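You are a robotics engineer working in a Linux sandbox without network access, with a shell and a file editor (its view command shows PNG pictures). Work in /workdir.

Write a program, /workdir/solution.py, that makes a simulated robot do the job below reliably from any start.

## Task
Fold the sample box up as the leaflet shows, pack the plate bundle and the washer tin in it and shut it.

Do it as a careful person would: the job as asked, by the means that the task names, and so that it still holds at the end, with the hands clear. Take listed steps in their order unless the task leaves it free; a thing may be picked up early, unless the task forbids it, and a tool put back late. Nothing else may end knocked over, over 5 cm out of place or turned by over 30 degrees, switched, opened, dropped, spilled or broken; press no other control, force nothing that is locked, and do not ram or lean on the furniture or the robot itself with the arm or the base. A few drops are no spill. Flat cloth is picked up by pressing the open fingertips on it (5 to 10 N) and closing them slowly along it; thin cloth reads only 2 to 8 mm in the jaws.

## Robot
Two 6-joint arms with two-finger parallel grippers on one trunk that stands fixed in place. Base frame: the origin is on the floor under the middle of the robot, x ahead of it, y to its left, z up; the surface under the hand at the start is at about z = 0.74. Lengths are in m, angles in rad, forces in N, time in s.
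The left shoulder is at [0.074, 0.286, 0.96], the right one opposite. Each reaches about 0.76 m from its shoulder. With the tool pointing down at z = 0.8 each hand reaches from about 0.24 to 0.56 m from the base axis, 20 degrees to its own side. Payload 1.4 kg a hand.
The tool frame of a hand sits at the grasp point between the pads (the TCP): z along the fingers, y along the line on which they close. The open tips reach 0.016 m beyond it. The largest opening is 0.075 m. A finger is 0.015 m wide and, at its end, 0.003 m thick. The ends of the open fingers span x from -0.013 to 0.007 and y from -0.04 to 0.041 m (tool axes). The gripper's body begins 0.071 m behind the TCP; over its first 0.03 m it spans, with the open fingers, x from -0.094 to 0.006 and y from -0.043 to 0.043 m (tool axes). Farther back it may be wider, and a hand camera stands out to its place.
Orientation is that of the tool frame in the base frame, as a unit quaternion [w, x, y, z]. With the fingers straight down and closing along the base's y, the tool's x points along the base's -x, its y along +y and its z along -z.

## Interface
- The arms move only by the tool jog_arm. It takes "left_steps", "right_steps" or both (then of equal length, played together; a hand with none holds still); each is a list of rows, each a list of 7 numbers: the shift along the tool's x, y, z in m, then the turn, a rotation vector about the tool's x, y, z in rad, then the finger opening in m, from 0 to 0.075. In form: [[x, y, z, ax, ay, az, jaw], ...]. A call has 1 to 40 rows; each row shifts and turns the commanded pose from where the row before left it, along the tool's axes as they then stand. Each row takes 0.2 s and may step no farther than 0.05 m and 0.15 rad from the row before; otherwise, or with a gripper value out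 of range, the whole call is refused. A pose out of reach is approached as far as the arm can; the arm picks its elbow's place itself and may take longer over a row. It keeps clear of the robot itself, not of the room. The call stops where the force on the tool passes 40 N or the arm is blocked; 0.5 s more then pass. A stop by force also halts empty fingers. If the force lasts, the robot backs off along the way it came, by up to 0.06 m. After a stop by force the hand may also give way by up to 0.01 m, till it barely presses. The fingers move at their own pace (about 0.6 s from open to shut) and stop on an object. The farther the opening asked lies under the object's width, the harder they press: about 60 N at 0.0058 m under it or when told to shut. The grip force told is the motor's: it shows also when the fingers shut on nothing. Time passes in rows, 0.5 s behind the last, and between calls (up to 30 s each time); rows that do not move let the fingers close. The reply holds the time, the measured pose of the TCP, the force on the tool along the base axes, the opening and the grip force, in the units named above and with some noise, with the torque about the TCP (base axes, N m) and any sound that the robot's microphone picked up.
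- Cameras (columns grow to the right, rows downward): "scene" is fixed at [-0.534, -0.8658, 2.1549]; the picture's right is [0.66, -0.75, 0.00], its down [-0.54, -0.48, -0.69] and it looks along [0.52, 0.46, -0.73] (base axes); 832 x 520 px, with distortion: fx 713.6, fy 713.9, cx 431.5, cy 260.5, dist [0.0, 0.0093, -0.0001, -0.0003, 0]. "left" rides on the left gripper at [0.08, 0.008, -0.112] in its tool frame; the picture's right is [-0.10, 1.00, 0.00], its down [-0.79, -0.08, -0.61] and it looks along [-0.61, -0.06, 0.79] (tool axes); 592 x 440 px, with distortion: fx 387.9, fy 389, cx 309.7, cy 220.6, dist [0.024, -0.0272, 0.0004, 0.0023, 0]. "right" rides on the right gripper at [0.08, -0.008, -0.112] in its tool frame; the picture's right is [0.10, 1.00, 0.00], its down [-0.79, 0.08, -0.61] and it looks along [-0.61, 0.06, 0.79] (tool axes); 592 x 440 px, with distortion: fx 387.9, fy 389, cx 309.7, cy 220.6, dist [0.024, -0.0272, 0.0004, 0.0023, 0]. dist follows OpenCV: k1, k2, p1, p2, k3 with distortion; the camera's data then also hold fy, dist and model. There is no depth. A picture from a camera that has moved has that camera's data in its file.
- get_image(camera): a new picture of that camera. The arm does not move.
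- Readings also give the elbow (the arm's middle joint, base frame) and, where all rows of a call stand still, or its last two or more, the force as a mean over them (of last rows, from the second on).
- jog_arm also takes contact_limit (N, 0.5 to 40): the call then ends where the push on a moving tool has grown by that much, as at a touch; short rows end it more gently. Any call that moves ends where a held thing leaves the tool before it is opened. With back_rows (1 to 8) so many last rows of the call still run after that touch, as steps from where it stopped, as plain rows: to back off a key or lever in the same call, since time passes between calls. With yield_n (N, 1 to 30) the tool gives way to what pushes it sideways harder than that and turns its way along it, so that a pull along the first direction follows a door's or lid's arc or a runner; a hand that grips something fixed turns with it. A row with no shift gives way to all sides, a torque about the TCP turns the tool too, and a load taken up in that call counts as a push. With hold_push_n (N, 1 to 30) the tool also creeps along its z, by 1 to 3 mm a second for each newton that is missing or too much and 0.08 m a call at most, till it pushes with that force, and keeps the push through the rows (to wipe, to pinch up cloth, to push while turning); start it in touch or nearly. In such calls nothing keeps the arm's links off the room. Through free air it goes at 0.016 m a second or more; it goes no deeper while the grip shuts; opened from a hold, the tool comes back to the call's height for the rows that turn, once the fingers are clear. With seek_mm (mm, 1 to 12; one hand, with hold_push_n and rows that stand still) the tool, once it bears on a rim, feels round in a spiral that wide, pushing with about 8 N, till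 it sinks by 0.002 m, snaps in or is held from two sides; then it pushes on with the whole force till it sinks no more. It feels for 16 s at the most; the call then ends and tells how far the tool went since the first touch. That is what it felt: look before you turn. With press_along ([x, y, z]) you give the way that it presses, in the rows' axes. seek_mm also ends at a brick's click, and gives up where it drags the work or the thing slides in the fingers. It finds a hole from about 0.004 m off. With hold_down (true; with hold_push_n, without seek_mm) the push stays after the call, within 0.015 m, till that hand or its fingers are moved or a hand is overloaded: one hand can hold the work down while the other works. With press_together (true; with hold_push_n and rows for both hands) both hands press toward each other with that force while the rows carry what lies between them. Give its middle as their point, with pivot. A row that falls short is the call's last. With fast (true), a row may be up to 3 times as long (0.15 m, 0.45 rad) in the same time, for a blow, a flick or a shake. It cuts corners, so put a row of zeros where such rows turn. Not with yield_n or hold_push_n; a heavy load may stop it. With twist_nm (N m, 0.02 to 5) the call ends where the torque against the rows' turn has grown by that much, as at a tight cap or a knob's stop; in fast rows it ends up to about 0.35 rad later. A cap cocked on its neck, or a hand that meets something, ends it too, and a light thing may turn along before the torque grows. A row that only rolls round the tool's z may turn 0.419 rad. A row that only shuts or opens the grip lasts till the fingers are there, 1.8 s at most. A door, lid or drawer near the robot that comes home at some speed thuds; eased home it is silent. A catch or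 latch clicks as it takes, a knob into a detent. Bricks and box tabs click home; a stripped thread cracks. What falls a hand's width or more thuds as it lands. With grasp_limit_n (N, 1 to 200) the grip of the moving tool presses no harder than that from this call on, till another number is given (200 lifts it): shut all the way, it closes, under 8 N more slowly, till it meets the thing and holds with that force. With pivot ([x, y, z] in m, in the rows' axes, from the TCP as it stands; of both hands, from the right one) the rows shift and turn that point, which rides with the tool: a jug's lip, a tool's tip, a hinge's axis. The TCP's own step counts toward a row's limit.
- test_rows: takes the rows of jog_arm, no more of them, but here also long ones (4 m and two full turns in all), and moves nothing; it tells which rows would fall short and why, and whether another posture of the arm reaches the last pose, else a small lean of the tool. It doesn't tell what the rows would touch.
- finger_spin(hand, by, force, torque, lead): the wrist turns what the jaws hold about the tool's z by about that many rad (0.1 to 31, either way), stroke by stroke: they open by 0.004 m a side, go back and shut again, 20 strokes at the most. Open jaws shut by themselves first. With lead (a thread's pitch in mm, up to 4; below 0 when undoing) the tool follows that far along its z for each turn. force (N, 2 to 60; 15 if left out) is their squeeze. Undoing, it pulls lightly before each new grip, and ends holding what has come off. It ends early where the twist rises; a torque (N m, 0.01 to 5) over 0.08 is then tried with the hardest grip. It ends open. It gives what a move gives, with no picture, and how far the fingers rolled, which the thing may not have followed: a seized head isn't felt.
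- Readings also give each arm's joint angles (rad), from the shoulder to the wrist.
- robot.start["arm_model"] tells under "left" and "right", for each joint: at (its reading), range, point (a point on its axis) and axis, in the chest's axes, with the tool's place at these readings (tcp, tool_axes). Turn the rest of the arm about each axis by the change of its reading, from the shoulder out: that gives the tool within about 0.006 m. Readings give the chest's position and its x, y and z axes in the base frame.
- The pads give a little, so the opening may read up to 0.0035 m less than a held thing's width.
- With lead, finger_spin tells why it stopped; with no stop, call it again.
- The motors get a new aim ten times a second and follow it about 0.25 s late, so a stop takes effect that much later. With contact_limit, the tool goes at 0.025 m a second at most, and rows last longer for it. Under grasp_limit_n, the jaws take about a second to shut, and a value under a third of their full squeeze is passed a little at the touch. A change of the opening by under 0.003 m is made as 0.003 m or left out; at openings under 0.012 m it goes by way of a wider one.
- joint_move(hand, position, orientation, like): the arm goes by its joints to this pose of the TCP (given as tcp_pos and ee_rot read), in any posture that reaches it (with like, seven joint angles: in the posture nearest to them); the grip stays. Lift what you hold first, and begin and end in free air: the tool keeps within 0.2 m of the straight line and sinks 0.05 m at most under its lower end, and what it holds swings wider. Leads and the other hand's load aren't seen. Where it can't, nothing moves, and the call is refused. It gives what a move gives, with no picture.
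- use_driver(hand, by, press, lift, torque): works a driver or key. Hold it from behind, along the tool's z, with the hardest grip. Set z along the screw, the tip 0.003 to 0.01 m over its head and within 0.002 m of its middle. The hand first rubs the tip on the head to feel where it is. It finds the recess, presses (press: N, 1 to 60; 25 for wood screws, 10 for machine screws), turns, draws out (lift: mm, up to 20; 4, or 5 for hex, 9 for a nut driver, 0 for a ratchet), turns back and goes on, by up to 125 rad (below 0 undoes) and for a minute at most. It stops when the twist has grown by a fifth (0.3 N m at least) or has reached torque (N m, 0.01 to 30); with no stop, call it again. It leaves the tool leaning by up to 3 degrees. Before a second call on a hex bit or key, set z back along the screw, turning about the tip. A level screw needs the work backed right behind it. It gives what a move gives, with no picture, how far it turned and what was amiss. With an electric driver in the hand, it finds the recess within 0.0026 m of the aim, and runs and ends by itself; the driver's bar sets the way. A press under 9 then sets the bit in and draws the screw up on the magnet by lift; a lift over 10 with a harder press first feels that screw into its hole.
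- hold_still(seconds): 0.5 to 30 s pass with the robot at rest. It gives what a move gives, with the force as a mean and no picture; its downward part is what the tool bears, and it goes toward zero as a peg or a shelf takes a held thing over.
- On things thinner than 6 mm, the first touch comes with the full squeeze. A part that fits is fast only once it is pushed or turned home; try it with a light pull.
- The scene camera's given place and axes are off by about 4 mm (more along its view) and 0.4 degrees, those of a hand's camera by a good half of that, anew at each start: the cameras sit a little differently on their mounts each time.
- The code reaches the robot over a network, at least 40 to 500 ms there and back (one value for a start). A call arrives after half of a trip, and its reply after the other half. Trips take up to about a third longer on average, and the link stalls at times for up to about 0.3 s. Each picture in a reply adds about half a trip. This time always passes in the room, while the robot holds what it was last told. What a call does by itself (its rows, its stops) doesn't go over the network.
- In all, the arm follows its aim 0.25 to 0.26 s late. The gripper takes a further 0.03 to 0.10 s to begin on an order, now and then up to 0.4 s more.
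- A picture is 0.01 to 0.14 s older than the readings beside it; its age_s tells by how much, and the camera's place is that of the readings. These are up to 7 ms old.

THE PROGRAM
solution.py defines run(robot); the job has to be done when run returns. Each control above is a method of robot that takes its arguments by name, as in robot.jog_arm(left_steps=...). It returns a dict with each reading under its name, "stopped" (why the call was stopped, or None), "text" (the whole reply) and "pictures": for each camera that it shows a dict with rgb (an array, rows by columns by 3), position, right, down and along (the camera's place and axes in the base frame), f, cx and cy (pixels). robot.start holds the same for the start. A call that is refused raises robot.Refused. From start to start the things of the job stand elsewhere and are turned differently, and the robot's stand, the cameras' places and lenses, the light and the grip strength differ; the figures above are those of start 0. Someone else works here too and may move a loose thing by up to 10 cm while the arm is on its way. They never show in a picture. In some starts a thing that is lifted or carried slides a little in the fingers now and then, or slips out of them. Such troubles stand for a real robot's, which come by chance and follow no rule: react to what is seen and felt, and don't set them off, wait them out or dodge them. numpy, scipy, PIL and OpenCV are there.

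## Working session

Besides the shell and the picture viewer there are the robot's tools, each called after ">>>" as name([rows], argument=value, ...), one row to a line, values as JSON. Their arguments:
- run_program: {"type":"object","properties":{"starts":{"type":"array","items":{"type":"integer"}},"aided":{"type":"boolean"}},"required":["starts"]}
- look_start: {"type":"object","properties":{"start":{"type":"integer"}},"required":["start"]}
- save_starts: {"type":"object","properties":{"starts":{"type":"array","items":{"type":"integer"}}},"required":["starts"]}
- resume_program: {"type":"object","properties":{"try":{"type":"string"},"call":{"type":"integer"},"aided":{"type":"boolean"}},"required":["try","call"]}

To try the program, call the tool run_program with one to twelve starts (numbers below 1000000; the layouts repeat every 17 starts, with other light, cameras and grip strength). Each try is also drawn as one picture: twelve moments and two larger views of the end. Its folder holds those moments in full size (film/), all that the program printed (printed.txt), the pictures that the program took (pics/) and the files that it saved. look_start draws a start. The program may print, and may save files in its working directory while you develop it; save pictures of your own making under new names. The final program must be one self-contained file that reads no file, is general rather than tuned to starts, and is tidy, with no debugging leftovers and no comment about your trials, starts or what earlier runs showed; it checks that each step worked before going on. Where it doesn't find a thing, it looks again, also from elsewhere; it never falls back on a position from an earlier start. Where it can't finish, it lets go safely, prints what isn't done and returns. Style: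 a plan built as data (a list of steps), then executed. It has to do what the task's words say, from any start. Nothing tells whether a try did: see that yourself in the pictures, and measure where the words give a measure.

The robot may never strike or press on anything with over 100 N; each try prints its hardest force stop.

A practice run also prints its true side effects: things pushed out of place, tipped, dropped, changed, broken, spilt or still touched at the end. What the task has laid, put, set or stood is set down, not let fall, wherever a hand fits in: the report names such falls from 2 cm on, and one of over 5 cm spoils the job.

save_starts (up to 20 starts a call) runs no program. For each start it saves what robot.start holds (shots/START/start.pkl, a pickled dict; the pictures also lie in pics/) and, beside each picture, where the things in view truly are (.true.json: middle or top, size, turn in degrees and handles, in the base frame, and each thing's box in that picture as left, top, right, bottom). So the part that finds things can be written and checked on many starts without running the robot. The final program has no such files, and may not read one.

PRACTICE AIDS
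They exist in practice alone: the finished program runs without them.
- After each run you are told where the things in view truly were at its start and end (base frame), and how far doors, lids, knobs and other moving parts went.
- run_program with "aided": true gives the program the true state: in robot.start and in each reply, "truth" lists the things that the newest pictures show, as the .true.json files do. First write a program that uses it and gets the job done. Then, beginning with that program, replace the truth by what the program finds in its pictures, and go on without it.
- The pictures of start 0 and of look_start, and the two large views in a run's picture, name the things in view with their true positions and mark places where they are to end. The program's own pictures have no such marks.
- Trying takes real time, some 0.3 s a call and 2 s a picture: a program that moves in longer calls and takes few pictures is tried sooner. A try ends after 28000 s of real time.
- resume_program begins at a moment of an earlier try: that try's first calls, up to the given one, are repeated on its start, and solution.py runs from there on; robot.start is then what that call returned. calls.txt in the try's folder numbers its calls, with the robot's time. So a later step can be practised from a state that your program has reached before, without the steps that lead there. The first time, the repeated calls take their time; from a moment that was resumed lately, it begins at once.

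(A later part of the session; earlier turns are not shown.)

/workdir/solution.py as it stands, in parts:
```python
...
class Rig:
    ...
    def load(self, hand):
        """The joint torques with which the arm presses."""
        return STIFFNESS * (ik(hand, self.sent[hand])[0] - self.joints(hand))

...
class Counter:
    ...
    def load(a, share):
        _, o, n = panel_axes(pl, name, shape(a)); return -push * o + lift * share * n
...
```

View /workdir/v/m.png

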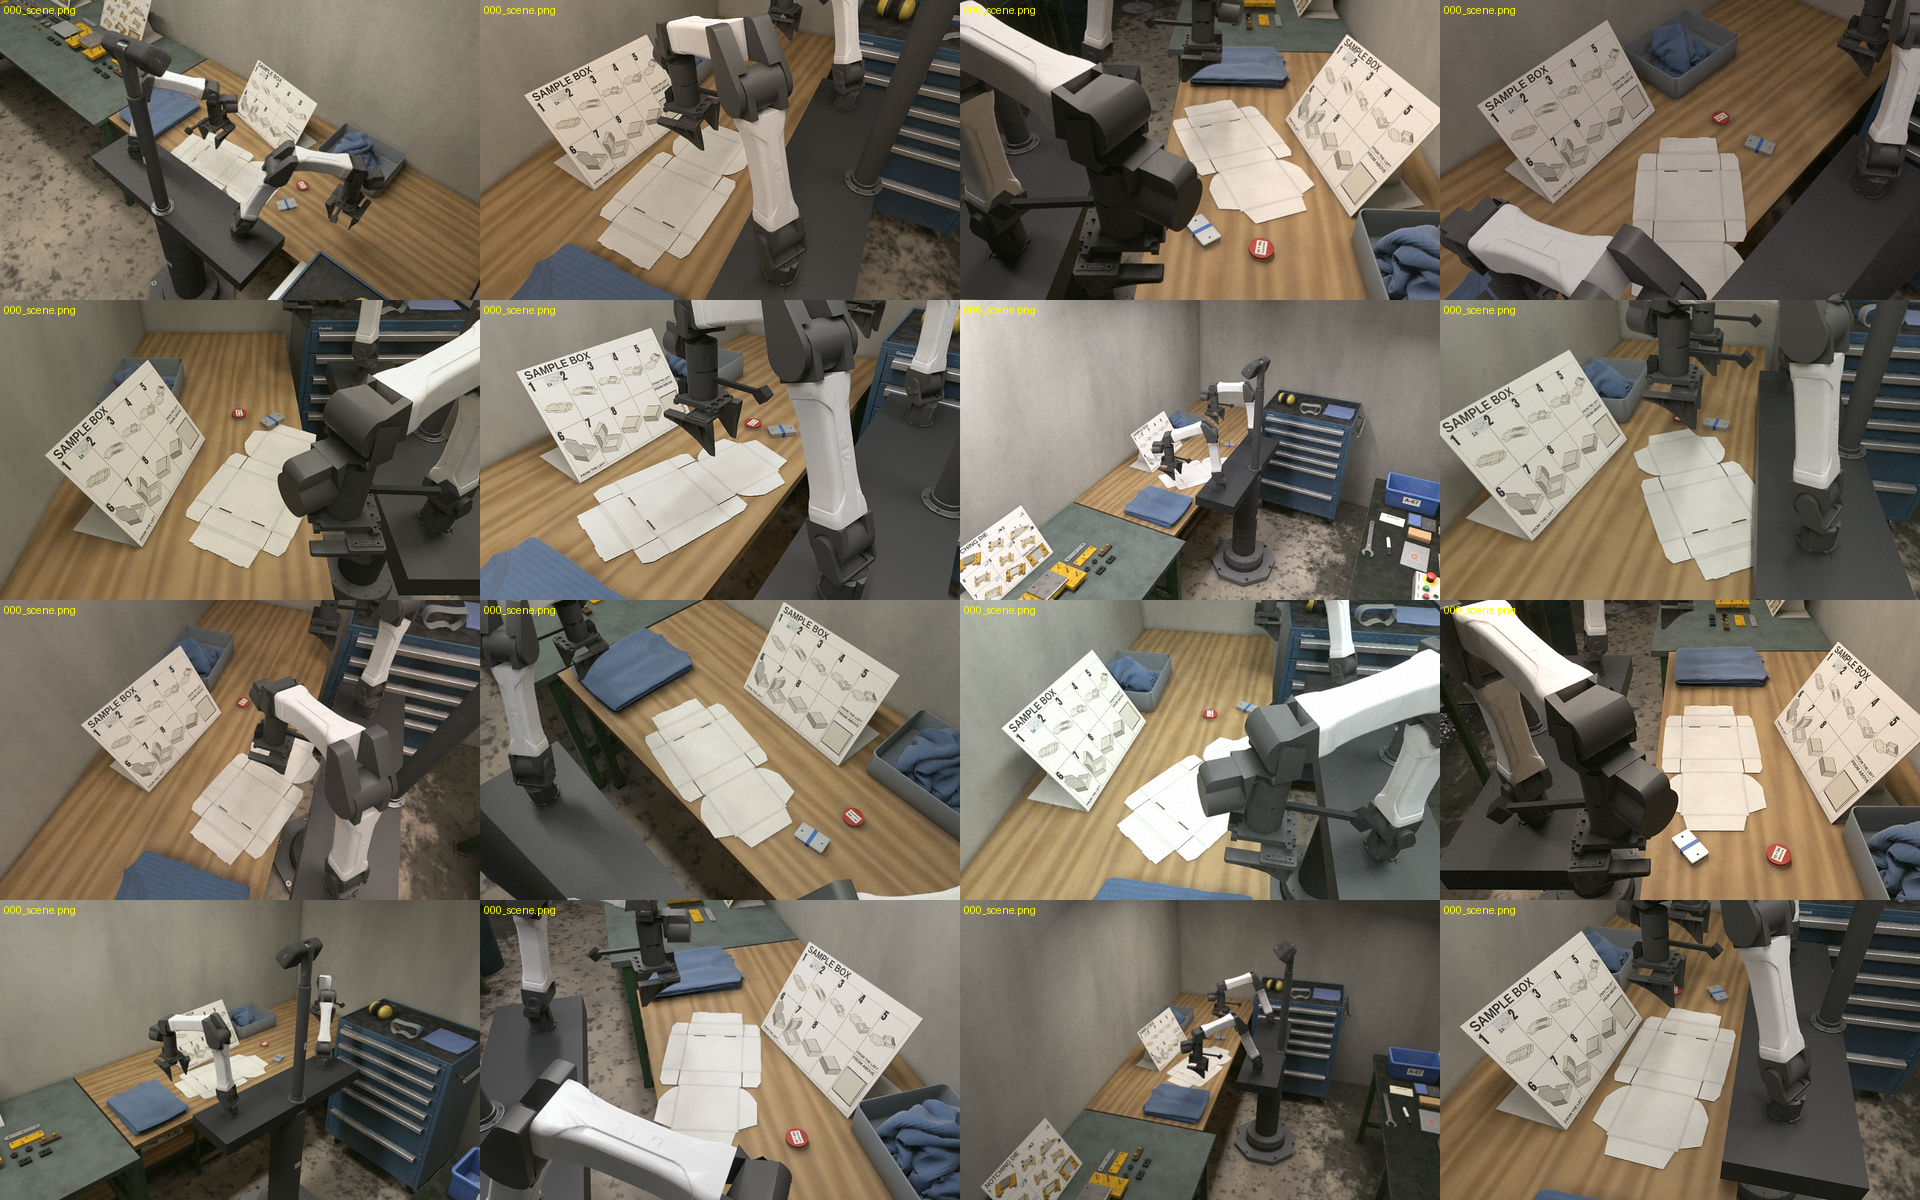

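View /workdir/runs/066_start11/film.png

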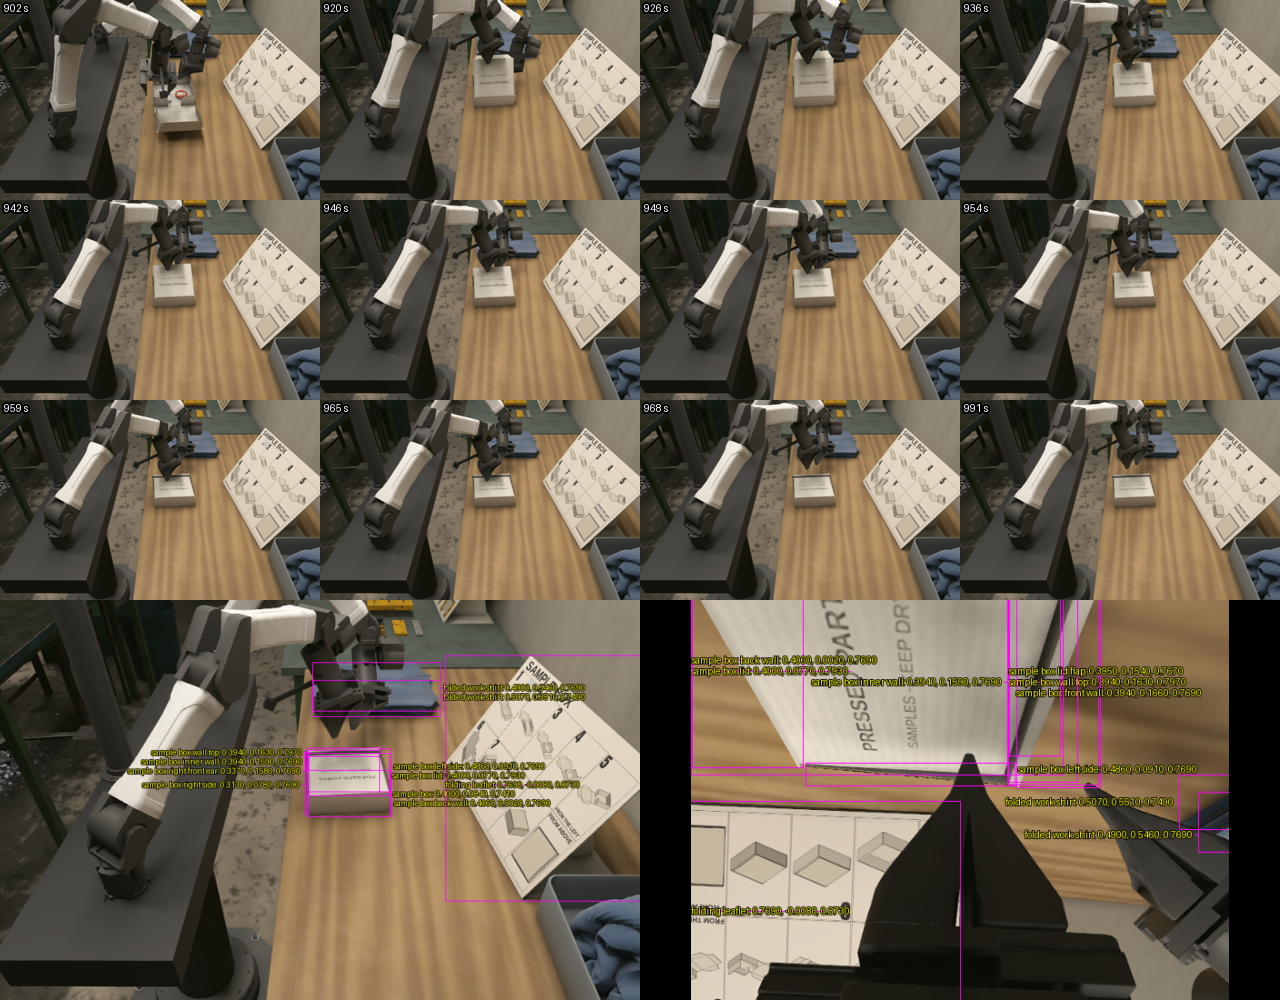

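```bash
cd /workdir; for r in 036 050 051 052 053 054 055 056 057 058 059 060 063; do echo "=== $r $(stat -c %y runs/${r}_start11/printed.txt | cut -c12-19)"; awk '/^def run\(robot\)/{f=1} f' runs/${r}_start11/solution.py | cut -c1-260; done
```

```text
=== 036 23:55:16
def run(robot):
    rig = restore(robot, '/workdir/runs/029_start11/state031.pkl'); pl = planner(rig, 0.66)
    pry(pl, 'left side', 'right side', (0, 0.03)); save(rig)
    pry(pl, 'right side', 'left side', (-0.03, 0)); save(rig)
    assert min(pl.angles['left side'], pl.angles['right side']) > 5
    fold_panel(pl, 'left', 'left side', -0.03, 142, [(0.01, 0.04, 0.003), (0.02, 0.06, 0.003)], probe=(2,)); save(rig)
    fold_panel(pl, 'left', 'right side', 0.03, 142, [(-0.01, 0.04, 0.003)], probe=(2,)); save(rig)
    assert min(pl.angles['left side'], pl.angles['right side']) > 60
    for n in ('left front ear', 'right front ear'): fold_ear(pl, 'left', n, (0, 0.11, 0.003), 'back wall'); save(rig)
    for n in ('left back ear', 'right back ear'): fold_ear(pl, 'right', n, (0, -0.11, 0.003), 'front wall'); save(rig)
=== 050 00:32:44
def run(robot):
    rig = restore(robot, '/workdir/runs/044_start11/state185.pkl'); pl = planner(rig, 0.66); h = 'left'; o = 'right'; B = rig.belief.box()
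    def f(l): print(l, rig.reading['time'], rig.reading['right_contact_force'], rig.reading['right_tcp_pos'], rig.reading['left_finger_force'], rig.reading.get('stopped'))
    R = B[:3, :3].T @ rig.aim[h].pose[:3, :3]
    f('start'); rig.move({h: pl.aims(R, [Key(np.array([-0.015, -0.078, 0.016]), 0.024, step=0.007)])}); f('deep')
    for w in (0.014, 0.011, 0.008, 0.005):
        rig.grip(h, w, 5); f('grip')
    print(rig.reading['text'])
    rig.grip(h, 0.014, 4); f('open'); rig.grip(h, 0.0, 6, grasp_limit_n=9); f('light')
    rig.move({o: [rig.aim[o]]}); f('right same')
    rig.move({o: [rig.aim[o]._replace(force=NONE)]}); f('right free'); where(rig, o)
=== 051 00:34:41
def run(robot):
    rig = restore(robot, '/workdir/runs/044_start11/state185.pkl'); pl = planner(rig, 0.66); h = 'left'; o = 'right'; B = rig.belief.box()
    R0 = B[:3, :3].T @ rig.aim[h].pose[:3, :3]; R = R0 @ rot(0.42 * Y)
    def go(R, x, y, z, F, jaw, label=''):
        rig.move({h: pl.aims(R, [Key(np.array([x, y, z]), jaw, -F * Z, NONE, step=0.006)])})
        if label: pk(rig, h, label)
    go(R0, 0.0, -0.076, 0.03, 0, 0.026); go(R, 0.045, -0.076, 0.03, 0, 0.026, 'leaned')
    rig.grip(h, 0.0, 8, grasp_limit_n=10); pk(rig, h, 'light'); go(R, 0.045, -0.079, 0.02, 10, 0.0, 'press'); save(rig)
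    a = rig.aim[o]._replace(force=NONE); rig.move({o: [a]}); rig.grip(o, 0.04); a = a._replace(jaw=0.04); rig.move({o: [a._replace(pose=up(a.pose, 0.06))]}); sync(pl, (h,))
    st = upright_stroke(pl, 'left side', 0.045, 3); cost, Ro = pl.choose({o: st}); print('cost', cost); A = pl.aims(Ro[o], st.keys)
    pl.travel(o, A[0]); rig.move({o: A[1:]}); pk(rig, h, 'held'); save(rig)
    for F in (4, 8):
        rig.move({o: [A[-1]._replace(force=B[:3, :3] @ np.array([F, 0, -3.0]))]}); where(rig, o); pk(rig, h, 'push')
    save(rig)
    for F in (16, 24): go(R, 0.045, -0.079, 0.015, F, 0.0, 'press')
    save(rig)
    rig.grip(h, 0.016, 5); pk(rig, h, 'open'); rig.grip(h, 0.03, 5); pk(rig, h, 'open'); save(rig)
=== 052 00:37:27
def run(robot):
    rig = restore(robot, '/workdir/runs/041_start11/state171.pkl'); pl = planner(rig, 0.66); h = 'left'; o = 'right'; B = rig.belief.box()
    R0 = B[:3, :3].T @ rig.aim[h].pose[:3, :3]; R = R0 @ rot(0.42 * Y)
    def go(R, x, y, z, F, jaw, label='', finger=NONE):
        rig.move({h: pl.aims(R, [Key(np.array([x, y, z]), jaw, np.array(F, float), finger, step=0.006)])})
        if label: pk(rig, h, label)
    a = rig.aim[o]._replace(force=NONE); rig.move({o: [a]}); rig.grip(o, 0.04); a = a._replace(jaw=0.04); rig.move({o: [a._replace(pose=up(a.pose, 0.06))]}); sync(pl, (h,))
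    st = upright_stroke(pl, 'left side', 0.045, 10); cost, Ro = pl.choose({o: st}); print('cost', cost); A = pl.aims(Ro[o], st.keys)
    pl.travel(o, A[0]); rig.move({o: A[1:]}); pk(rig, h, 'held'); save(rig)
    for a, r, F, jaw in ((160, 0.04, (0, 1.4, -3.8), 0.055), (180, 0.04, (0, 0, -5), 0.055), (200, 0.04, (0, -1, -6), None), (220, 0.038, (0, -1, -4), None), (240, 0.038, (0, -1, -3), None), (255, 0.038, (0, -1, -1), None)):
        p = on_panel(pl, 'inner wall', 0.015, r, -0.0015, front_shape(a)); go(R0, -0.015, p[1], p[2], F, jaw or p[1] + 0.087, str(a), Y)
    save(rig)
    rig.grip(h, 0.0, 8, grasp_limit_n=10); pk(rig, h, 'light'); rig.grip(h, 0.0, 8, grasp_limit_n=25); pk(rig, h, 'firm'); save(rig)
    rig.grip(h, 0.02, 5); pk(rig, h, 'open'); rig.grip(h, 0.04, 5); pk(rig, h, 'open'); save(rig)
=== 053 00:39:51
def run(robot):
    rig = restore(robot, '/workdir/runs/040_start11/state152.pkl'); pl = planner(rig, 0.66)
    roll_front(pl)
=== 054 00:44:42
def run(robot):
    rig = restore(robot, '/workdir/runs/053_start11/state167.pkl'); pl = planner(rig, 0.66); h = 'left'; o = 'right'; B = rig.belief.box()
    R = B[:3, :3].T @ rig.aim[h].pose[:3, :3]
    def go(y, z, F, jaw, label='x'):
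        rig.move({h: pl.aims(R, [Key(np.array([0.042, y, z]), jaw, np.array(F, float), Y, step=0.006)])})
        if label: pk(rig, h, label)
    go(-0.039, 0.058, (0, 0, -5.5), 0.055); go(-0.041, 0.042, (0, -1, -6), 0.05); go(-0.044, 0.025, (0, -2, -6), 0.044); save(rig)
    go(-0.057, 0.024, (0, -1, -4), 0.03); save(rig)
    go(-0.063, 0.024, (0, 0, -2), 0.03)
    for n in (12, 25, 45): rig.grip(h, 0.0, 8, grasp_limit_n=n); pk(rig, h, 'grip')
    save(rig); rig.grip(h, 0.03, 5); pk(rig, h, 'open'); save(rig)
=== 055 00:48:31
def run(robot):
    rig = restore(robot, '/workdir/runs/054_start11/state185.pkl'); pl = planner(rig, 0.66); h = 'left'; o = 'right'; B = rig.belief.box()
    print(list(robot.start.keys()))
    a = rig.aim[h]._replace(force=NONE); rig.move({h: [a._replace(pose=up(a.pose, 0.06), step=0.01)]}, grasp_limit_n=200); sync(pl, (h, o, 'scene'))
    st = Stroke(landing(Key(np.array([0.035, -0.0775, 0.059]), 0.0, -3 * Z), 0.03), *stances(Y, LEANS), FRONT)
    cost, R = pl.choose({h: st}); A = pl.aims(R[h], st.keys); print(cost, R[h])
    rig.move({h: A}); pk(rig, h, 'on')
    for F in (7, 12, 18, 25):
        rig.move({h: [A[-1]._replace(force=-F * Z)] * 2}); print(rig.reading['text'][-200:].replace('\n', '|')); pk(rig, h, 'press %d' % F)
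    rig.move({h: [A[2], A[0]]}); pk(rig, h, 'off')
    unpinch(rig, o); sync(pl, (h, o, 'scene')); save(rig)
=== 056 00:50:38
def run(robot):
    rig = restore(robot, '/workdir/runs/055_start11/state207.pkl'); pl = planner(rig, 0.66)
    hoist(pl, 'left wing', [('right side', -0.035, (b, 0.021)) for b in (-0.02, 0.01)]); save(rig)
    hoist(pl, 'right wing', [('left side', 0.035, (b, 0.021)) for b in (0.02, -0.01)]); save(rig)
    hoist(pl, 'flap', [('right side', -0.035, (0, 0.021), 30), ('left side', 0.035, (0, 0.021), 30)]); save(rig)
    fold_panel(pl, 'right', 'left wing', 0.02, 168, [(0.02, 0.16, 'lid'), (0.04, 0.16, 'lid'), (0, 0.11, 'back wall')], hold=4); save(rig)
    fold_panel(pl, 'right', 'right wing', -0.02, 168, [(-0.02, 0.16, 'lid'), (0.0, 0.16, 'lid'), (0, 0.11, 'back wall')], hold=4); save(rig)
    fold_panel(pl, 'right', 'flap', -0.035, 170, [(0, 0.16, 'lid'), (0, 0.19, 'lid'), (0, 0.11, 'back wall')], hold=4); save(rig)
=== 057 00:54:22
def run(robot):
    rig = restore(robot, '/workdir/runs/055_start11/state207.pkl'); pl = planner(rig, 0.66)
    hoist(pl, 'left wing', [('right side', -0.035, (b, 0.021)) for b in (-0.02, 0.01)]); save(rig)
    hoist(pl, 'right wing', [('left side', 0.035, (b, 0.021)) for b in (0.02, -0.01)]); save(rig)
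    hoist(pl, 'flap', [('right side', -0.035, (0, 0.021), 30), ('left side', 0.035, (0, 0.021), 30)]); save(rig)
    fold_panel(pl, 'right', 'left wing', 0.02, 168, [(0.02, 0.16, 'lid'), (0.04, 0.16, 'lid'), (0, 0.11, 'back wall')], hold=4); save(rig)
    fold_panel(pl, 'right', 'right wing', -0.02, 168, [(-0.02, 0.16, 'lid'), (0.0, 0.16, 'lid'), (0, 0.11, 'back wall')], hold=4); save(rig)
    fold_panel(pl, 'right', 'flap', -0.035, 170, [(0, 0.16, 'lid'), (0, 0.19, 'lid'), (0, 0.11, 'back wall')], hold=4); save(rig)
=== 058 01:15:39
def run(robot):
    rig = restore(robot, '/workdir/runs/057_start11/state273.pkl'); pl = planner(rig, 0.66)
    fold_panel(pl, 'right', 'right wing', -0.0, 168, [(-0.02, 0.17, 'lid'), (-0.035, 0.18, 'lid')], hold=4); save(rig)
    assert pl.angles['right wing'] > 80
    h, o, st, A, H = pair(pl, [('right', raise_stroke(pl, w), front_hold(pl, a)) for w in ('left wing', 'right wing') for a in (-0.03, 0.03)]); take_places(pl, h, o, A, H)
    rig.move({h: A[1:5]}); pk(rig, h, 'grip'); rig.move({h: A[5:9]}); pk(rig, 'right', 'half'); rig.move({h: A[9:13]}); peek(rig); rig.robot.hold_still(seconds=8); where(rig, h)
    rig.move({h: A[13:]}); sync(pl, (h, o, 'scene')); save(rig)
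    st = shut_stroke(pl); cost, R = pl.choose({h: st}); A = pl.aims(R[h], st.keys); print('cost', cost, R[h])
    pl.travel(h, A[0]); rig.move({h: A[1:7]}); peek(rig); rig.move({h: A[7:10]}); peek(rig); where(rig, h); save(rig)
    unpinch(rig, o); pl.angles.update(st.keys[9].angles); pl.travel(o, PARK[o])
    for a in A[10:]: rig.move({h: [a]}); where(rig, h); peek(rig)
    save(rig)
    for F in (5, 12, 20): rig.move({h: [A[-1]._replace(force=-F * Z)] * 2}); where(rig, h); peek(rig)
    rig.move({h: [A[-1]._replace(force=NONE), A[-1]._replace(force=NONE, pose=up(A[-1].pose, 0.1))]}); peek(rig); rig.robot.hold_still(seconds=8); peek(rig); save(rig)
=== 059 01:17:04
def run(robot):
    rig = restore(robot, '/workdir/runs/057_start11/state273.pkl'); pl = planner(rig, 0.66); name = 'right wing'
    st = panel_stroke(pl, name, 0, 168, pl.angles[name])
    h, o, st, A, H = pair(pl, [('right', st, hold_stroke(np.array([-0.02, 0.17, CARD]), on='lid', angles={name: 168}))]); take_places(pl, h, o, A, H)
    A = touch_down(rig, h, A[1:4], A); pk(rig, h, 'down'); save(rig)
    for k, a in list(zip(st.keys, A))[4:12]:
        rig.move({h: [a]}); print(k.point * 1000, k.force, '%.0f' % k.angles[name], end=' '); pk(rig, h, '')
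=== 060 01:18:56
def run(robot):
    rig = restore(robot, '/workdir/runs/057_start11/state273.pkl'); pl = planner(rig, 0.66)
    fold_panel(pl, 'right', 'right wing', -0.0, 168, [(-0.02, 0.17, 'lid')], hold=4, probe=(2, 3, 4, 6)); save(rig)
    assert pl.angles['right wing'] > 80
    h, o, st, A, H = pair(pl, [('right', raise_stroke(pl, w), front_hold(pl, a)) for w in ('left wing', 'right wing') for a in (-0.03, 0.03)]); take_places(pl, h, o, A, H)
    rig.move({h: A[1:5]}); pk(rig, h, 'grip'); rig.move({h: A[5:9]}); pk(rig, 'right', 'half'); rig.move({h: A[9:13]}); peek(rig); rig.robot.hold_still(seconds=8); where(rig, h)
    rig.move({h: A[13:]}); sync(pl, (h, o, 'scene')); save(rig)
    st = shut_stroke(pl); cost, R = pl.choose({h: st}); A = pl.aims(R[h], st.keys); print('cost', cost, R[h])
    pl.travel(h, A[0]); rig.move({h: A[1:7]}); peek(rig); rig.move({h: A[7:10]}); peek(rig); where(rig, h); save(rig)
    unpinch(rig, o); pl.angles.update(st.keys[9].angles); pl.travel(o, PARK[o])
    for a in A[10:]: rig.move({h: [a]}); where(rig, h); peek(rig)
    save(rig)
    for F in (5, 12, 20): rig.move({h: [A[-1]._replace(force=-F * Z)] * 2}); where(rig, h); peek(rig)
    rig.move({h: [A[-1]._replace(force=NONE), A[-1]._replace(force=NONE, pose=up(A[-1].pose, 0.1))]}); peek(rig); rig.robot.hold_still(seconds=8); peek(rig); save(rig)
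=== 063 01:39:25
def run(robot):
    rig = restore(robot, '/workdir/runs/057_start11/state251.pkl'); pl = planner(rig, 0.66)
    fold_panel(pl, 'right', 'right wing', 0, 168, [(-0.02, 0.17, 'lid')], 6); save(rig)
    fold_panel(pl, 'right', 'flap', -0.035, 108, [(0, 0.11, 'back wall')], 8); save(rig)
    pl.travel('left', PARK['left'])
    pack(pl, 'plate bundle', (0.03, 0.015), X, 0.047); save(rig); pack(pl, 'washer tin', (-0.035, 0.015), Y, 0.054); sync(pl, ('right', 'scene')); save(rig)
    h, o, st, A, H = pair(pl, [('right', raise_stroke(pl, 'right wing'), front_hold(pl, a, 8, lid_shape(120))) for a in (-0.055, -0.03, 0.03, 0.055)]); take_places(pl, h, o, A, H)
    rig.move({h: A[1:9]}); rig.robot.hold_still(seconds=4)
    rig.move({h: A[9:]}); sync(pl, (h, o, 'scene')); save(rig)
```

```bash
cd /workdir; for r in 049 057 063 064; do echo $r; stat -c '%y %n' runs/${r}_start11/solution.py runs/${r}_start11/printed.txt; ls -lt --time-style=full-iso runs/${r}_start11/pics | sed -n '2p;$p' | cut -c30-; sed -n '1p;$p' runs/${r}_start11/calls.txt | cut -c1-100; ls runs/${r}_start11/pics/*.png | wc -l; done; du -sh runs; df -h /workdir | tail -1; python3 - <<'E'
import json,glob
for s in (0,3,15):
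    for f in glob.glob(f'/workdir/shots/{s}/pics/*scene.true.json'):
        for t in json.load(open(f))['things']:
            if not t['name'].startswith('sample box ') and 'drawer' not in t['name']: print(s,t['name'],t.get('centre'),t.get('size'),t.get('yaw'),t.get('foot_top_z'))
E
```

```text
049
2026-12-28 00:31:34.091122632 +0000 runs/049_start11/solution.py
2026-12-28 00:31:44.186377555 +0000 runs/049_start11/printed.txt
74 1970-01-01 00:00:00.000000000 +0000 229_left.json
04 1970-01-01 00:00:00.000000000 +0000 229_left.png
1 0.9 s joint_move
183 486.6 s jog_arm
1
057
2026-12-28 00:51:28.707876157 +0000 runs/057_start11/solution.py
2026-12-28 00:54:22.546176266 +0000 runs/057_start11/printed.txt
71 1970-01-01 00:00:00.000000000 +0000 263_scene.json
45 1970-01-01 00:00:00.000000000 +0000 332_scene.png
1 0.9 s joint_move
273 729.2 s get_image
22
063
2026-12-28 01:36:16.575489706 +0000 runs/063_start11/solution.py
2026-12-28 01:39:25.525642323 +0000 runs/063_start11/printed.txt
71 1970-01-01 00:00:00.000000000 +0000 312_scene.json
74 1970-01-01 00:00:00.000000000 +0000 374_scene.png
1 0.9 s joint_move
311 810.9 s get_image
18
064
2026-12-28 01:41:13.081605838 +0000 runs/064_start11/solution.py
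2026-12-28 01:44:10.156380495 +0000 runs/064_start11/printed.txt
71 1970-01-01 00:00:00.000000000 +0000 338_scene.json
61 1970-01-01 00:00:00.000000000 +0000 404_scene.png
1 0.9 s joint_move
338 903.0 s get_image
21
755M	runs
/dev/vda        252G  2.3G   79G   3% /
0 sample box [0.324, 0.105, 0.741] [0.173, 0.163, 0.003] -174.0 [0.74, 0.743]
0 plate bundle [0.347, -0.306, 0.748] [0.08, 0.047, 0.016] -33.0 [0.74, 0.756]
0 washer tin [0.473, -0.294, 0.748] [0.054, 0.054, 0.016] -116.0 [0.74, 0.756]
3 sample box [0.407, -0.065, 0.741] [0.173, 0.163, 0.003] 42.0 [0.74, 0.743]
3 plate bundle [0.365, -0.323, 0.748] [0.08, 0.047, 0.016] 16.0 [0.74, 0.756]
3 washer tin [0.517, -0.332, 0.748] [0.054, 0.054, 0.016] -102.0 [0.74, 0.756]
3 folded work shirt [0.44, 0.496, 0.769] [0.286, 0.372, 0.02] -89.0 [0.76, 0.779]
3 folded work shirt [0.457, 0.501, 0.749] [0.286, 0.372, 0.02] -91.0 [0.736, 0.762]
15 sample box [0.326, 0.072, 0.741] [0.173, 0.163, 0.003] -3.0 [0.74, 0.743]
15 plate bundle [0.261, -0.228, 0.748] [0.08, 0.047, 0.016] -57.0 [0.74, 0.756]
15 washer tin [0.406, -0.211, 0.748] [0.054, 0.054, 0.016] -77.0 [0.74, 0.756]
15 folding leaflet [0.588, 0.147, 0.873] [0.42, 0.193, 0.265] -96.0 [0.74, 1.005]
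```

```bash
cd /workdir; head -12 runs/036_start11/printed.txt | cut -c1-220; echo; grep -E '^---|free|^pair|  #' runs/057_start11/printed.txt | cut -c1-230 | head -24; echo; cut -c1-200 runs/054_start11/printed.txt; cut -c1-200 runs/055_start11/printed.txt | grep '#'; echo; head -14 runs/053_start11/printed.txt | cut -c1-200; python3 -c "
import json;print(json.load(open('/workdir/runs/066_start11/pics/'+sorted(__import__('os').listdir('/workdir/runs/066_start11/pics'))[0])))"; ls runs/066_start11/pics | head -4
```

```text
--- pry left side
pair right cost 0.19 [ 0.  -0.6 -0.8] [ 0.   0.8 -0.6] hold [-107.5  -30.     3. ] [ 0.   0.1 -1. ] [0.3 0.9 0.1] time 2.4
  105s hold l aim [-107.5  -30.     3.8] miss [ 0.1  0.6 -2.2] F [-0.   0.8 21.5] w 29.9 lag 96mm 14deg
  down r -0.5
  109s edge r aim [141.8 -30.    0.7] miss [-0.6  4.4 -1.7] F [6.5 0.8 0.3] w 45.6 lag 37mm 7deg
  115s up r aim [101.3 -30.  131.9] miss [-1.6  4.  -2. ] F [7.2 1.5 1.8] w 45.6 lag 41mm 8deg
   {'right side': 6.9, 'left side': 33.6, 'front wall': 2.8, 'back wall': 10.4, 'left lid wing': 3.7}
  #43 free {'ls': 10.3} moved [ 0.   0.3 -0.2] tilt 0
== saved call 43
--- pry right side
pair left cost 0.05 [ 0.   0.3 -1. ] [0.  1.  0.3] hold [107.5 -30.    3. ] [ 0.1 -0.1 -1. ] [-0.8  0.5 -0.1] time 1.3
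  135s hold r aim [107.5 -30.    3.2] miss [-0.7  0.6  1.7] F [ 1.3 -1.1 23.5] w 29.9 lag 89mm 11deg

--- hoist left wing
pair left cost 0.18 [ 0.   0.6 -0.8] [ 0.  -0.8 -0.6] hold [-103.2  193.     3. ] [-0.  0. -1.] [ 0.4 -0.9 -0. ] time 0.9
   #213 {'llw': 34.3, 'rs': 90.2, 'rbe': 85.1, 'lid': 2.3, 'rfe': 89.6, 'lbe': 85.8, 'bw': -2.6, 'iw': 88.8, 'wt': 90.5, 'fw': 89.5, 'ls': 89.2}
  #218 free {'fw': 89.5, 'wt': 90.5, 'iw': 88.8, 'rs': 90.2, 'rfe': 89.6, 'rbe': 85.1, 'ls': 89.2, 'lw': 8.5, 'lfe': 89.6, 'lbe': 85.8} moved [ 0.6 -0.2 -0. ] tilt 0
--- hoist right wing
pair left cost 0.02 [ 0.   0.2 -1. ] [ 0.  -1.  -0.2] hold [103.2 193.    3. ] [-0.  0. -1.] [ 0.8 -0.5 -0. ] time 1.7
   #224 {'rlw': 32.2, 'ls': 91.4, 'lbe': 85.8, 'lid': 2.2, 'rbe': 85.0, 'bw': -3.5, 'iw': 88.8, 'fw': 89.5, 'rs': 90.2, 'llw': 8.5}
  #229 free {'fw': 89.5, 'wt': 90.5, 'iw': 88.8, 'rs': 90.2, 'rw': 6.8, 'rbe': 85.0, 'ls': 90.9, 'lw': 8.5, 'lfe': 89.6, 'lbe': 85.8} moved [-0.   0.3  0.1] tilt 0
--- hoist flap
pair left cost 0.12 [ 0.   0.5 -0.9] [ 0.  -0.9 -0.5] hold [  0.  310.6   3. ] [ 0.  0. -1.] [-0.1 -1.  -0. ] time 1.2
   #235 {'lf': 29.1, 'rs': 90.1, 'rbe': 84.8, 'lid': 2.6, 'bw': -2.1, 'rlw': 6.8, 'llw': 8.5, 'iw': 88.8, 'wt': 90.4, 'lbe': 85.5, 'ls': 90.9}
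  #240 free {'wt': 90.4, 'iw': 88.8, 'flap': 6.4, 'rs': 89.9, 'rw': 6.8, 'rfe': 89.6, 'rbe': 84.8, 'ls': 90.9, 'lw': 8.5, 'lbe': 85.4} moved [ 0.4  0.  -0. ] tilt 0
--- left wing
pair right cost 0.63 [-0.1 -0.6 -0.8] [ 0.1  0.8 -0.6] hold [  0. 110.   3.] [ 0.2  0.1 -1. ] [0.8 0.6 0.2] time 1.4
  #246 want 168 {'iw': 88.8, 'flap': 6.4, 'rs': 89.8, 'rw': 6.8, 'rfe': 89.6, 'rbe': 84.8, 'ls': 90.9, 'lw': 172.0, 'lbe': 85.4} moved [ 0.1 -0.1 -0.2] tilt 0
  #251 free {'wt': 90.4, 'iw': 88.8, 'flap': 6.4, 'rs': 89.8, 'rw': 6.8, 'rbe': 84.8, 'ls': 90.9, 'lw': 101.5, 'lfe': 89.6, 'lbe': 85.4} moved [ 0.2 -0.1 -0.1] tilt 0
--- right wing
pair right cost 0.05 [ 0.  -0.3 -1. ] [ 0.  -1.   0.3] hold [  0. 110.   3.] [-0.1  0.  -1. ] [ 0.9 -0.4 -0.1] time 14.7
  #257 want 168 {'wt': 90.4, 'iw': 88.8, 'flap': 6.4, 'rs': 89.8, 'rw': 9.1, 'rfe': 89.6, 'rbe': 84.8, 'ls': 90.8, 'lw': 101.4, 'lbe': 89.4} moved [-1.7  1.4  3.1] tilt 0
  #262 free {'wt': 90.4, 'iw': 88.8, 'flap': 6.5, 'rs': 89.8, 'rw': 9.1, 'rfe': 89.6, 'rbe': 84.8, 'ls': 90.8, 'lw': 101.4, 'lbe': 86.2} moved [-0.1 -0.2  0. ] tilt 0
--- flap
pair right cost 0.05 [-0.2  0.  -1. ] [ 1.   0.  -0.2] hold [  0. 110.   3.] [ 0.2  0.1 -1. ] [0.8 0.6 0.2] time 7.7
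  #268 want 170 {'flap': 172.0, 'rs': 89.8, 'rw': 9.1, 'rbe': 84.8, 'ls': 90.8, 'lw': 101.4, 'lbe': 86.1} moved [-0.3  0.2  0.1] tilt 0
  #273 free {'wt': 90.4, 'iw': 88.9, 'flap': 101.5, 'rs': 89.7, 'rw': 9.2, 'rfe': 89.6, 'rbe': 84.7, 'ls': 90.8, 'lw': 101.4, 'lbe': 86.1} moved [ 0.1 -0.  -0. ] tilt 0

#169 x [ 40.1 -36.6  54. ] F [-0.8  0.7  2.2] w55 [90.2, 85.8, 14.3, 89.0, 90.0] grip 0
#171 x [ 39.8 -43.   39.3] F [0.7 1.2 3.5] w50 [89.2, 97.4, 25.9, 90.0, 90.0] grip 1
#173 x [ 40.4 -47.5  20.9] F [ 1.5 -0.4  5. ] w44 [89.3, 96.3, 48.6, 90.0, 90.0] grip 0
== saved call 173
#175 x [ 40.4 -55.3  21.6] F [0.7 2.3 2.2] w30 [89.2, 96.2, 55.6, 90.0, 90.0] grip 2
== saved call 175
#177 x [ 39.8 -55.3  22.5] F [-0.5  2.4 -0.1] w30 [89.0, 96.3, 55.5, 90.0, 90.0] grip 1
#179 grip [ 40.3 -58.8  22.3] F [ 0.2  0.5 -0.4] w23 [88.9, 96.0, 64.4, 90.0, 90.0] grip 9
#181 grip [ 40.6 -59.4  22.7] F [-0.3 -0.3  0.3] w21 [88.9, 89.4, 73.8, 89.1, 89.9] grip 20
#183 grip [ 41.5 -64.7  24. ] F [2.6 0.9 1. ] w9 [89.9, 71.8, 108.4, 88.4, 90.0] grip 43
== saved call 183
#185 open [ 39.  -63.5  23.7] F [0.  0.4 0.2] w30 [89.6, 77.5, 101.5, 88.6, 89.9] grip 0
== saved call 185
  #189  {'fw': 89.6, 'wt': 78.6, 'iw': 100.6, 'rs': 89.9, 'rfe': 89.6, 'rbe': 85.1, 'ls': 88.6, 'lfe': 89.6, 'lbe': 85.8} moved [0.9 0.  0.3] tilt 0
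#191 on [ 36.  -77.6  59.6] F [1.  0.1 1.9] w0 [89.6, 80.4, 98.8, 88.7, 89.9] grip 41
#193 press 7 [ 36.1 -77.7  59.2] F [ 0.1 -1.6  7.4] w0 [89.6, 80.4, 98.8, 88.7, 89.9] grip 40
#195 press 12 [ 36.5 -78.1  59.2] F [-0.3  0.  12.4] w0 [89.6, 80.5, 98.6, 88.7, 89.8] grip 39
#197 press 18 [ 36.7 -78.4  58.6] F [-0.5  0.5 15.9] w0 [89.6, 85.6, 93.6, 89.0, 89.8] grip 40
#199 press 25 [ 37.6 -78.1  58. ] F [ 0.8  0.2 23.4] w0 [89.6, 90.3, 88.9, 89.2, 89.8] grip 40
#201 off [ 35.3 -77.5  89.8] F [ 0.2 -0.5 -0.6] w0 [89.5, 90.5, 88.7, 89.2, 89.8] grip 41
  #207  {'fw': 89.5, 'wt': 90.5, 'iw': 88.7, 'rs': 89.8, 'rfe': 89.6, 'rbe': 85.1, 'ls': 89.2, 'lfe': 89.6, 'lbe': 85.8} moved [ 0.5 -0.3 -0.3] tilt 0

--- roll
pair left cost 0.95 [ 0.4  0.  -0.9] [0.9 0.1 0.4] hold [-86.5  45.   34.8] [ 0.  -0.5 -0.9] [ 0.   0.9 -0.5] time 0.2
  432s hold r aim [-86.5  45.   35.8] miss [ 0.3 -1.5 -0.7] F [2.5 1.  9.6] w 2.0 lag 61mm 9deg
  down l 0.9
#158 up [ 41.8 -81.5 113.1] F [ 0.7 -0.6 -0.2] w55 [85.6, 7.6, 6.8, 89.9, 75.9] grip 0
#160 over [ 41.4 -37.9  80.5] F [ 0.9 -0.3  3.8] w55 [90.5, 52.6, 15.1, 89.9, 79.2] grip 0
== saved call 160
  #164  {'fw': 90.5, 'wt': 53.1, 'iw': 15.0, 'rs': 79.3, 'rfe': 102.8, 'rbe': 85.1, 'ls': 89.5, 'lfe': 90.6, 'lbe': 85.9} moved [-0.2 -0.3  0.5] tilt 0
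cost 0.09242938426937902
#167 held [ 40.3 -38.3  79.5] F [ 0.9 -0.9  3.2] w55 [90.5, 54.5, 14.5, 87.6, 90.1] grip 0
== saved call 167
#169  [ 39.7 -36.3  60.7] F [0.9 0.8 2.3] w55 [89.9, 77.4, 14.5, 88.7, 90.0] grip 1
#171  [ 39.5 -42.2  46.6] F [-0.8  0.8  2.6] w47 [87.7, 96.8, 16.6, 90.0, 90.0] grip 0
#173  [ 39.5 -45.6  42.7] F [-0.8  2.6  4.5] w42 [88.0, 97.0, 24.0, 90.1, 90.0] grip 1
{'position': [0.3847, -0.8171, 1.4531], 'right': [1.0, 0.0058, 0.0], 'down': [0.0037, -0.6328, -0.7743], 'along': [-0.0045, 0.7743, -0.6328], 'f': 659.6, 'cx': 431.5, 'cy': 260.5, 'fy': 659.8, 'dist': [0.0, 0.0093, -0.0001, -0.0003, 0], 'model': 'radial', 'age_s': 0.043}
410_scene.json
410_scene.png
414_scene.json
414_scene.png
```

```bash
cd /workdir; grep -il 'click' runs/*/printed.txt; grep -i -h 'click' runs/*/printed.txt | head -5 | cut -c1-200; grep -h -i 'sound' runs/*/printed.txt | head -3 | cut -c1-300; cut -c1-200 runs/066_start11/printed.txt | grep -v ' aim ' | head -30; sed -n 1,14p runs/064_start11/printed.txt | cut -c1-200
```

```text
cost 0.08000000000000002 [-0.4  0.  -0.9] [ 0.   0.7 -0.7] [0.9 0.3 0.4]
#343  [ 24.4  15.1 172.6] miss [-0.6 -1.   2.9] F [ 1.8  2.6 -0.2] [90.4, 31.2, 69.0, 101.3, 94.8, 90.0, None] 0
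  #348  {'fw': 89.5, 'wt': 89.7, 'iw': 89.5, 'bw': 90.4, 'lid': 31.2, 'flap': 47.4, 'rs': 89.5, 'rw': 94.8, 'rfe': 89.6, 'rbe': 90.0, 'ls': 89.8, 'lw': 101.3} moved [-0.2  0.1 -0.1] tilt 0
== saved call 349
#352  [-16.2 -72.2 192.1] miss [ 3.8  0.2 -2.9] F [-0.8  0.5  0.2] [90.4, 44.4, 55.9, 101.3, 94.8, None, 90.0] 0
#355  [-17.3 -88.1 133.2] miss [ 2.7  1.7 -1.7] F [-0.2  0.   0.1] [90.4, 60.2, 55.9, None, 94.8, None, None] 0
#358  [-18.1 -78.6 120.1] miss [ 1.9  0.6 -1.5] F [ 0.2 -0.3  0.9] [90.4, 60.2, 58.3, None, 94.8, None, None] 0
#361  [-17.5 -70.9 106.7] miss [ 2.5  2.4 -0.4] F [-2.  -0.8  1. ] [88.2, 64.3, 78.6, None, 94.8, None, None] 0
#364  [-17.  -60.6  97.5] miss [3.  4.1 1. ] F [ 1.  -3.   1.2] [85.0, 69.4, 102.0, None, 94.7, None, None] 0
#367  [-15.6 -62.2  84.7] miss [4.4 5.2 1.1] F [ 1.2 -3.7  2.2] [85.7, 73.1, 107.7, None, 94.2, None, None] 0
#370  [-16.2 -64.4  71.7] miss [3.8 4.6 1.2] F [-0.5 -2.6 -0.2] [86.3, 77.6, 108.0, None, 93.9, None, None] 0
#373  [-16.3 -64.3  64.3] miss [3.7 5.  1.6] F [ 0.6 -2.9  0.6] [86.6, 80.2, 108.9, 100.6, 93.8, None, None] 0
#376  [-17.5 -86.5  74.2] miss [ 2.5  2.9 -0.4] F [-1.4  0.8 -0.9] [87.1, 84.3, 92.6, 100.5, 93.8, None, None] 0
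#379  [ -19.3 -107.1   90.7] miss [ 0.7  2.2 -1.9] F [-0.   0.6 -1. ] [87.6, 90.7, 88.9, 100.5, 93.8, None, None] 0
#382  [ -19.6 -107.    91.1] miss [ 0.4  2.4 -1.5] F [-0.3 -0.1 -0.4] [87.9, 94.6, 85.2, 100.5, 93.8, None, None] 0
#385  [ -19.7 -107.    91.2] miss [ 0.3  2.4 -1.4] F [0.4 0.4 0. ] [87.9, 94.6, 85.2, 100.5, 93.8, None, None] 0
#388  [ -19.7 -107.4   91.1] miss [ 0.3  2.  -1.5] F [-0.8 -0.1 -0.2] [87.9, 94.6, 85.2, 100.5, 93.8, None, None] 0
== saved call 388
#391  [ -19.7 -107.4   91.1] miss [ 0.3  2.  -1.5] F [ 0.   0.3 -0.5] [87.9, 94.6, 85.2, 100.5, 93.8, None, None] 0
#394  [ -19.7 -107.4   91.1] miss [ 0.3  2.  -1.5] F [ 0.   0.3 -0.5] [87.9, 94.6, 85.2, 100.5, 93.8, None, None] 0
== saved call 394
--- hoist right wing
pair left cost 0.03 [ 0.   0.1 -1. ] [ 0.  -1.  -0.1] hold [103.2 223.    3. ] [-0.1  0.2 -1. ] [ 0.6 -0.8 -0.2] time 1.8
  734s hold r aim [103.2 223.    3.4] miss [-0.4  1.5  0.1] F [ 0.9  0.9 21.4] w 30.3 lag 44mm 7deg
  737s grip 60.4 l aim [-86.1  35.   33. ] miss [ 0.1  0.5 -4.7] F [-0.8  1.1 -0.4] w 2.0 lag 3mm 0deg
  742s up l aim [ -7.1  35.  147.6] miss [0.9 1.9 0.6] F [-2.7  0.7  0.1] w 2.0 lag 4mm 0deg
   #279 {'rlw': 47.2, 'ls': 91.4, 'lbe': 85.4, 'lf': 68.8, 'bw': -3.5, 'lfe': 89.6, 'iw': 88.9, 'wt': 90.3, 'rbe': 84.7, 'fw': 89.5, 'llw': 101.4}
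  #285 free {'fw': 89.5, 'wt': 90.3, 'iw': 88.9, 'flap': 68.7, 'rs': 89.7, 'rw': 17.9, 'rbe': 84.7, 'ls': 90.0, 'lw': 101.4, 'lfe': 89.6, 'lbe': 85.4} moved [-0.8  0.2  0.1] tilt 0
== saved call 285
--- right wing
pair right cost 4.67 [-0.1 -0.6 -0.8] [ 0.1  0.8 -0.6] hold [-20. 170.   3.] [ 0.1  0.6 -0.8] [-0.1 -0.8 -0.6] time 7.7
  780s hold l aim [-20.  170.    4.3] miss [1.8 3.1 1.5] F [ 0.4 -0.5 17.1] w 50.0 lag 98mm 16deg
  down r -0.2
  784s  r aim [122.9 213.   14.1] miss [1.7 2.6 1. ] F [ 5.1  0.3 -0.6] w 45.6 lag 51mm 11deg
  #291 want 28 {'wt': 90.3, 'iw': 88.9, 'flap': 68.7, 'rs': 89.7, 'rw': 26.4, 'rbe': 84.7, 'ls': 90.0, 'lw': 101.3, 'lfe': 89.6, 'lbe': 85.4} moved [1.2 0.6 0.1] tilt 0
```

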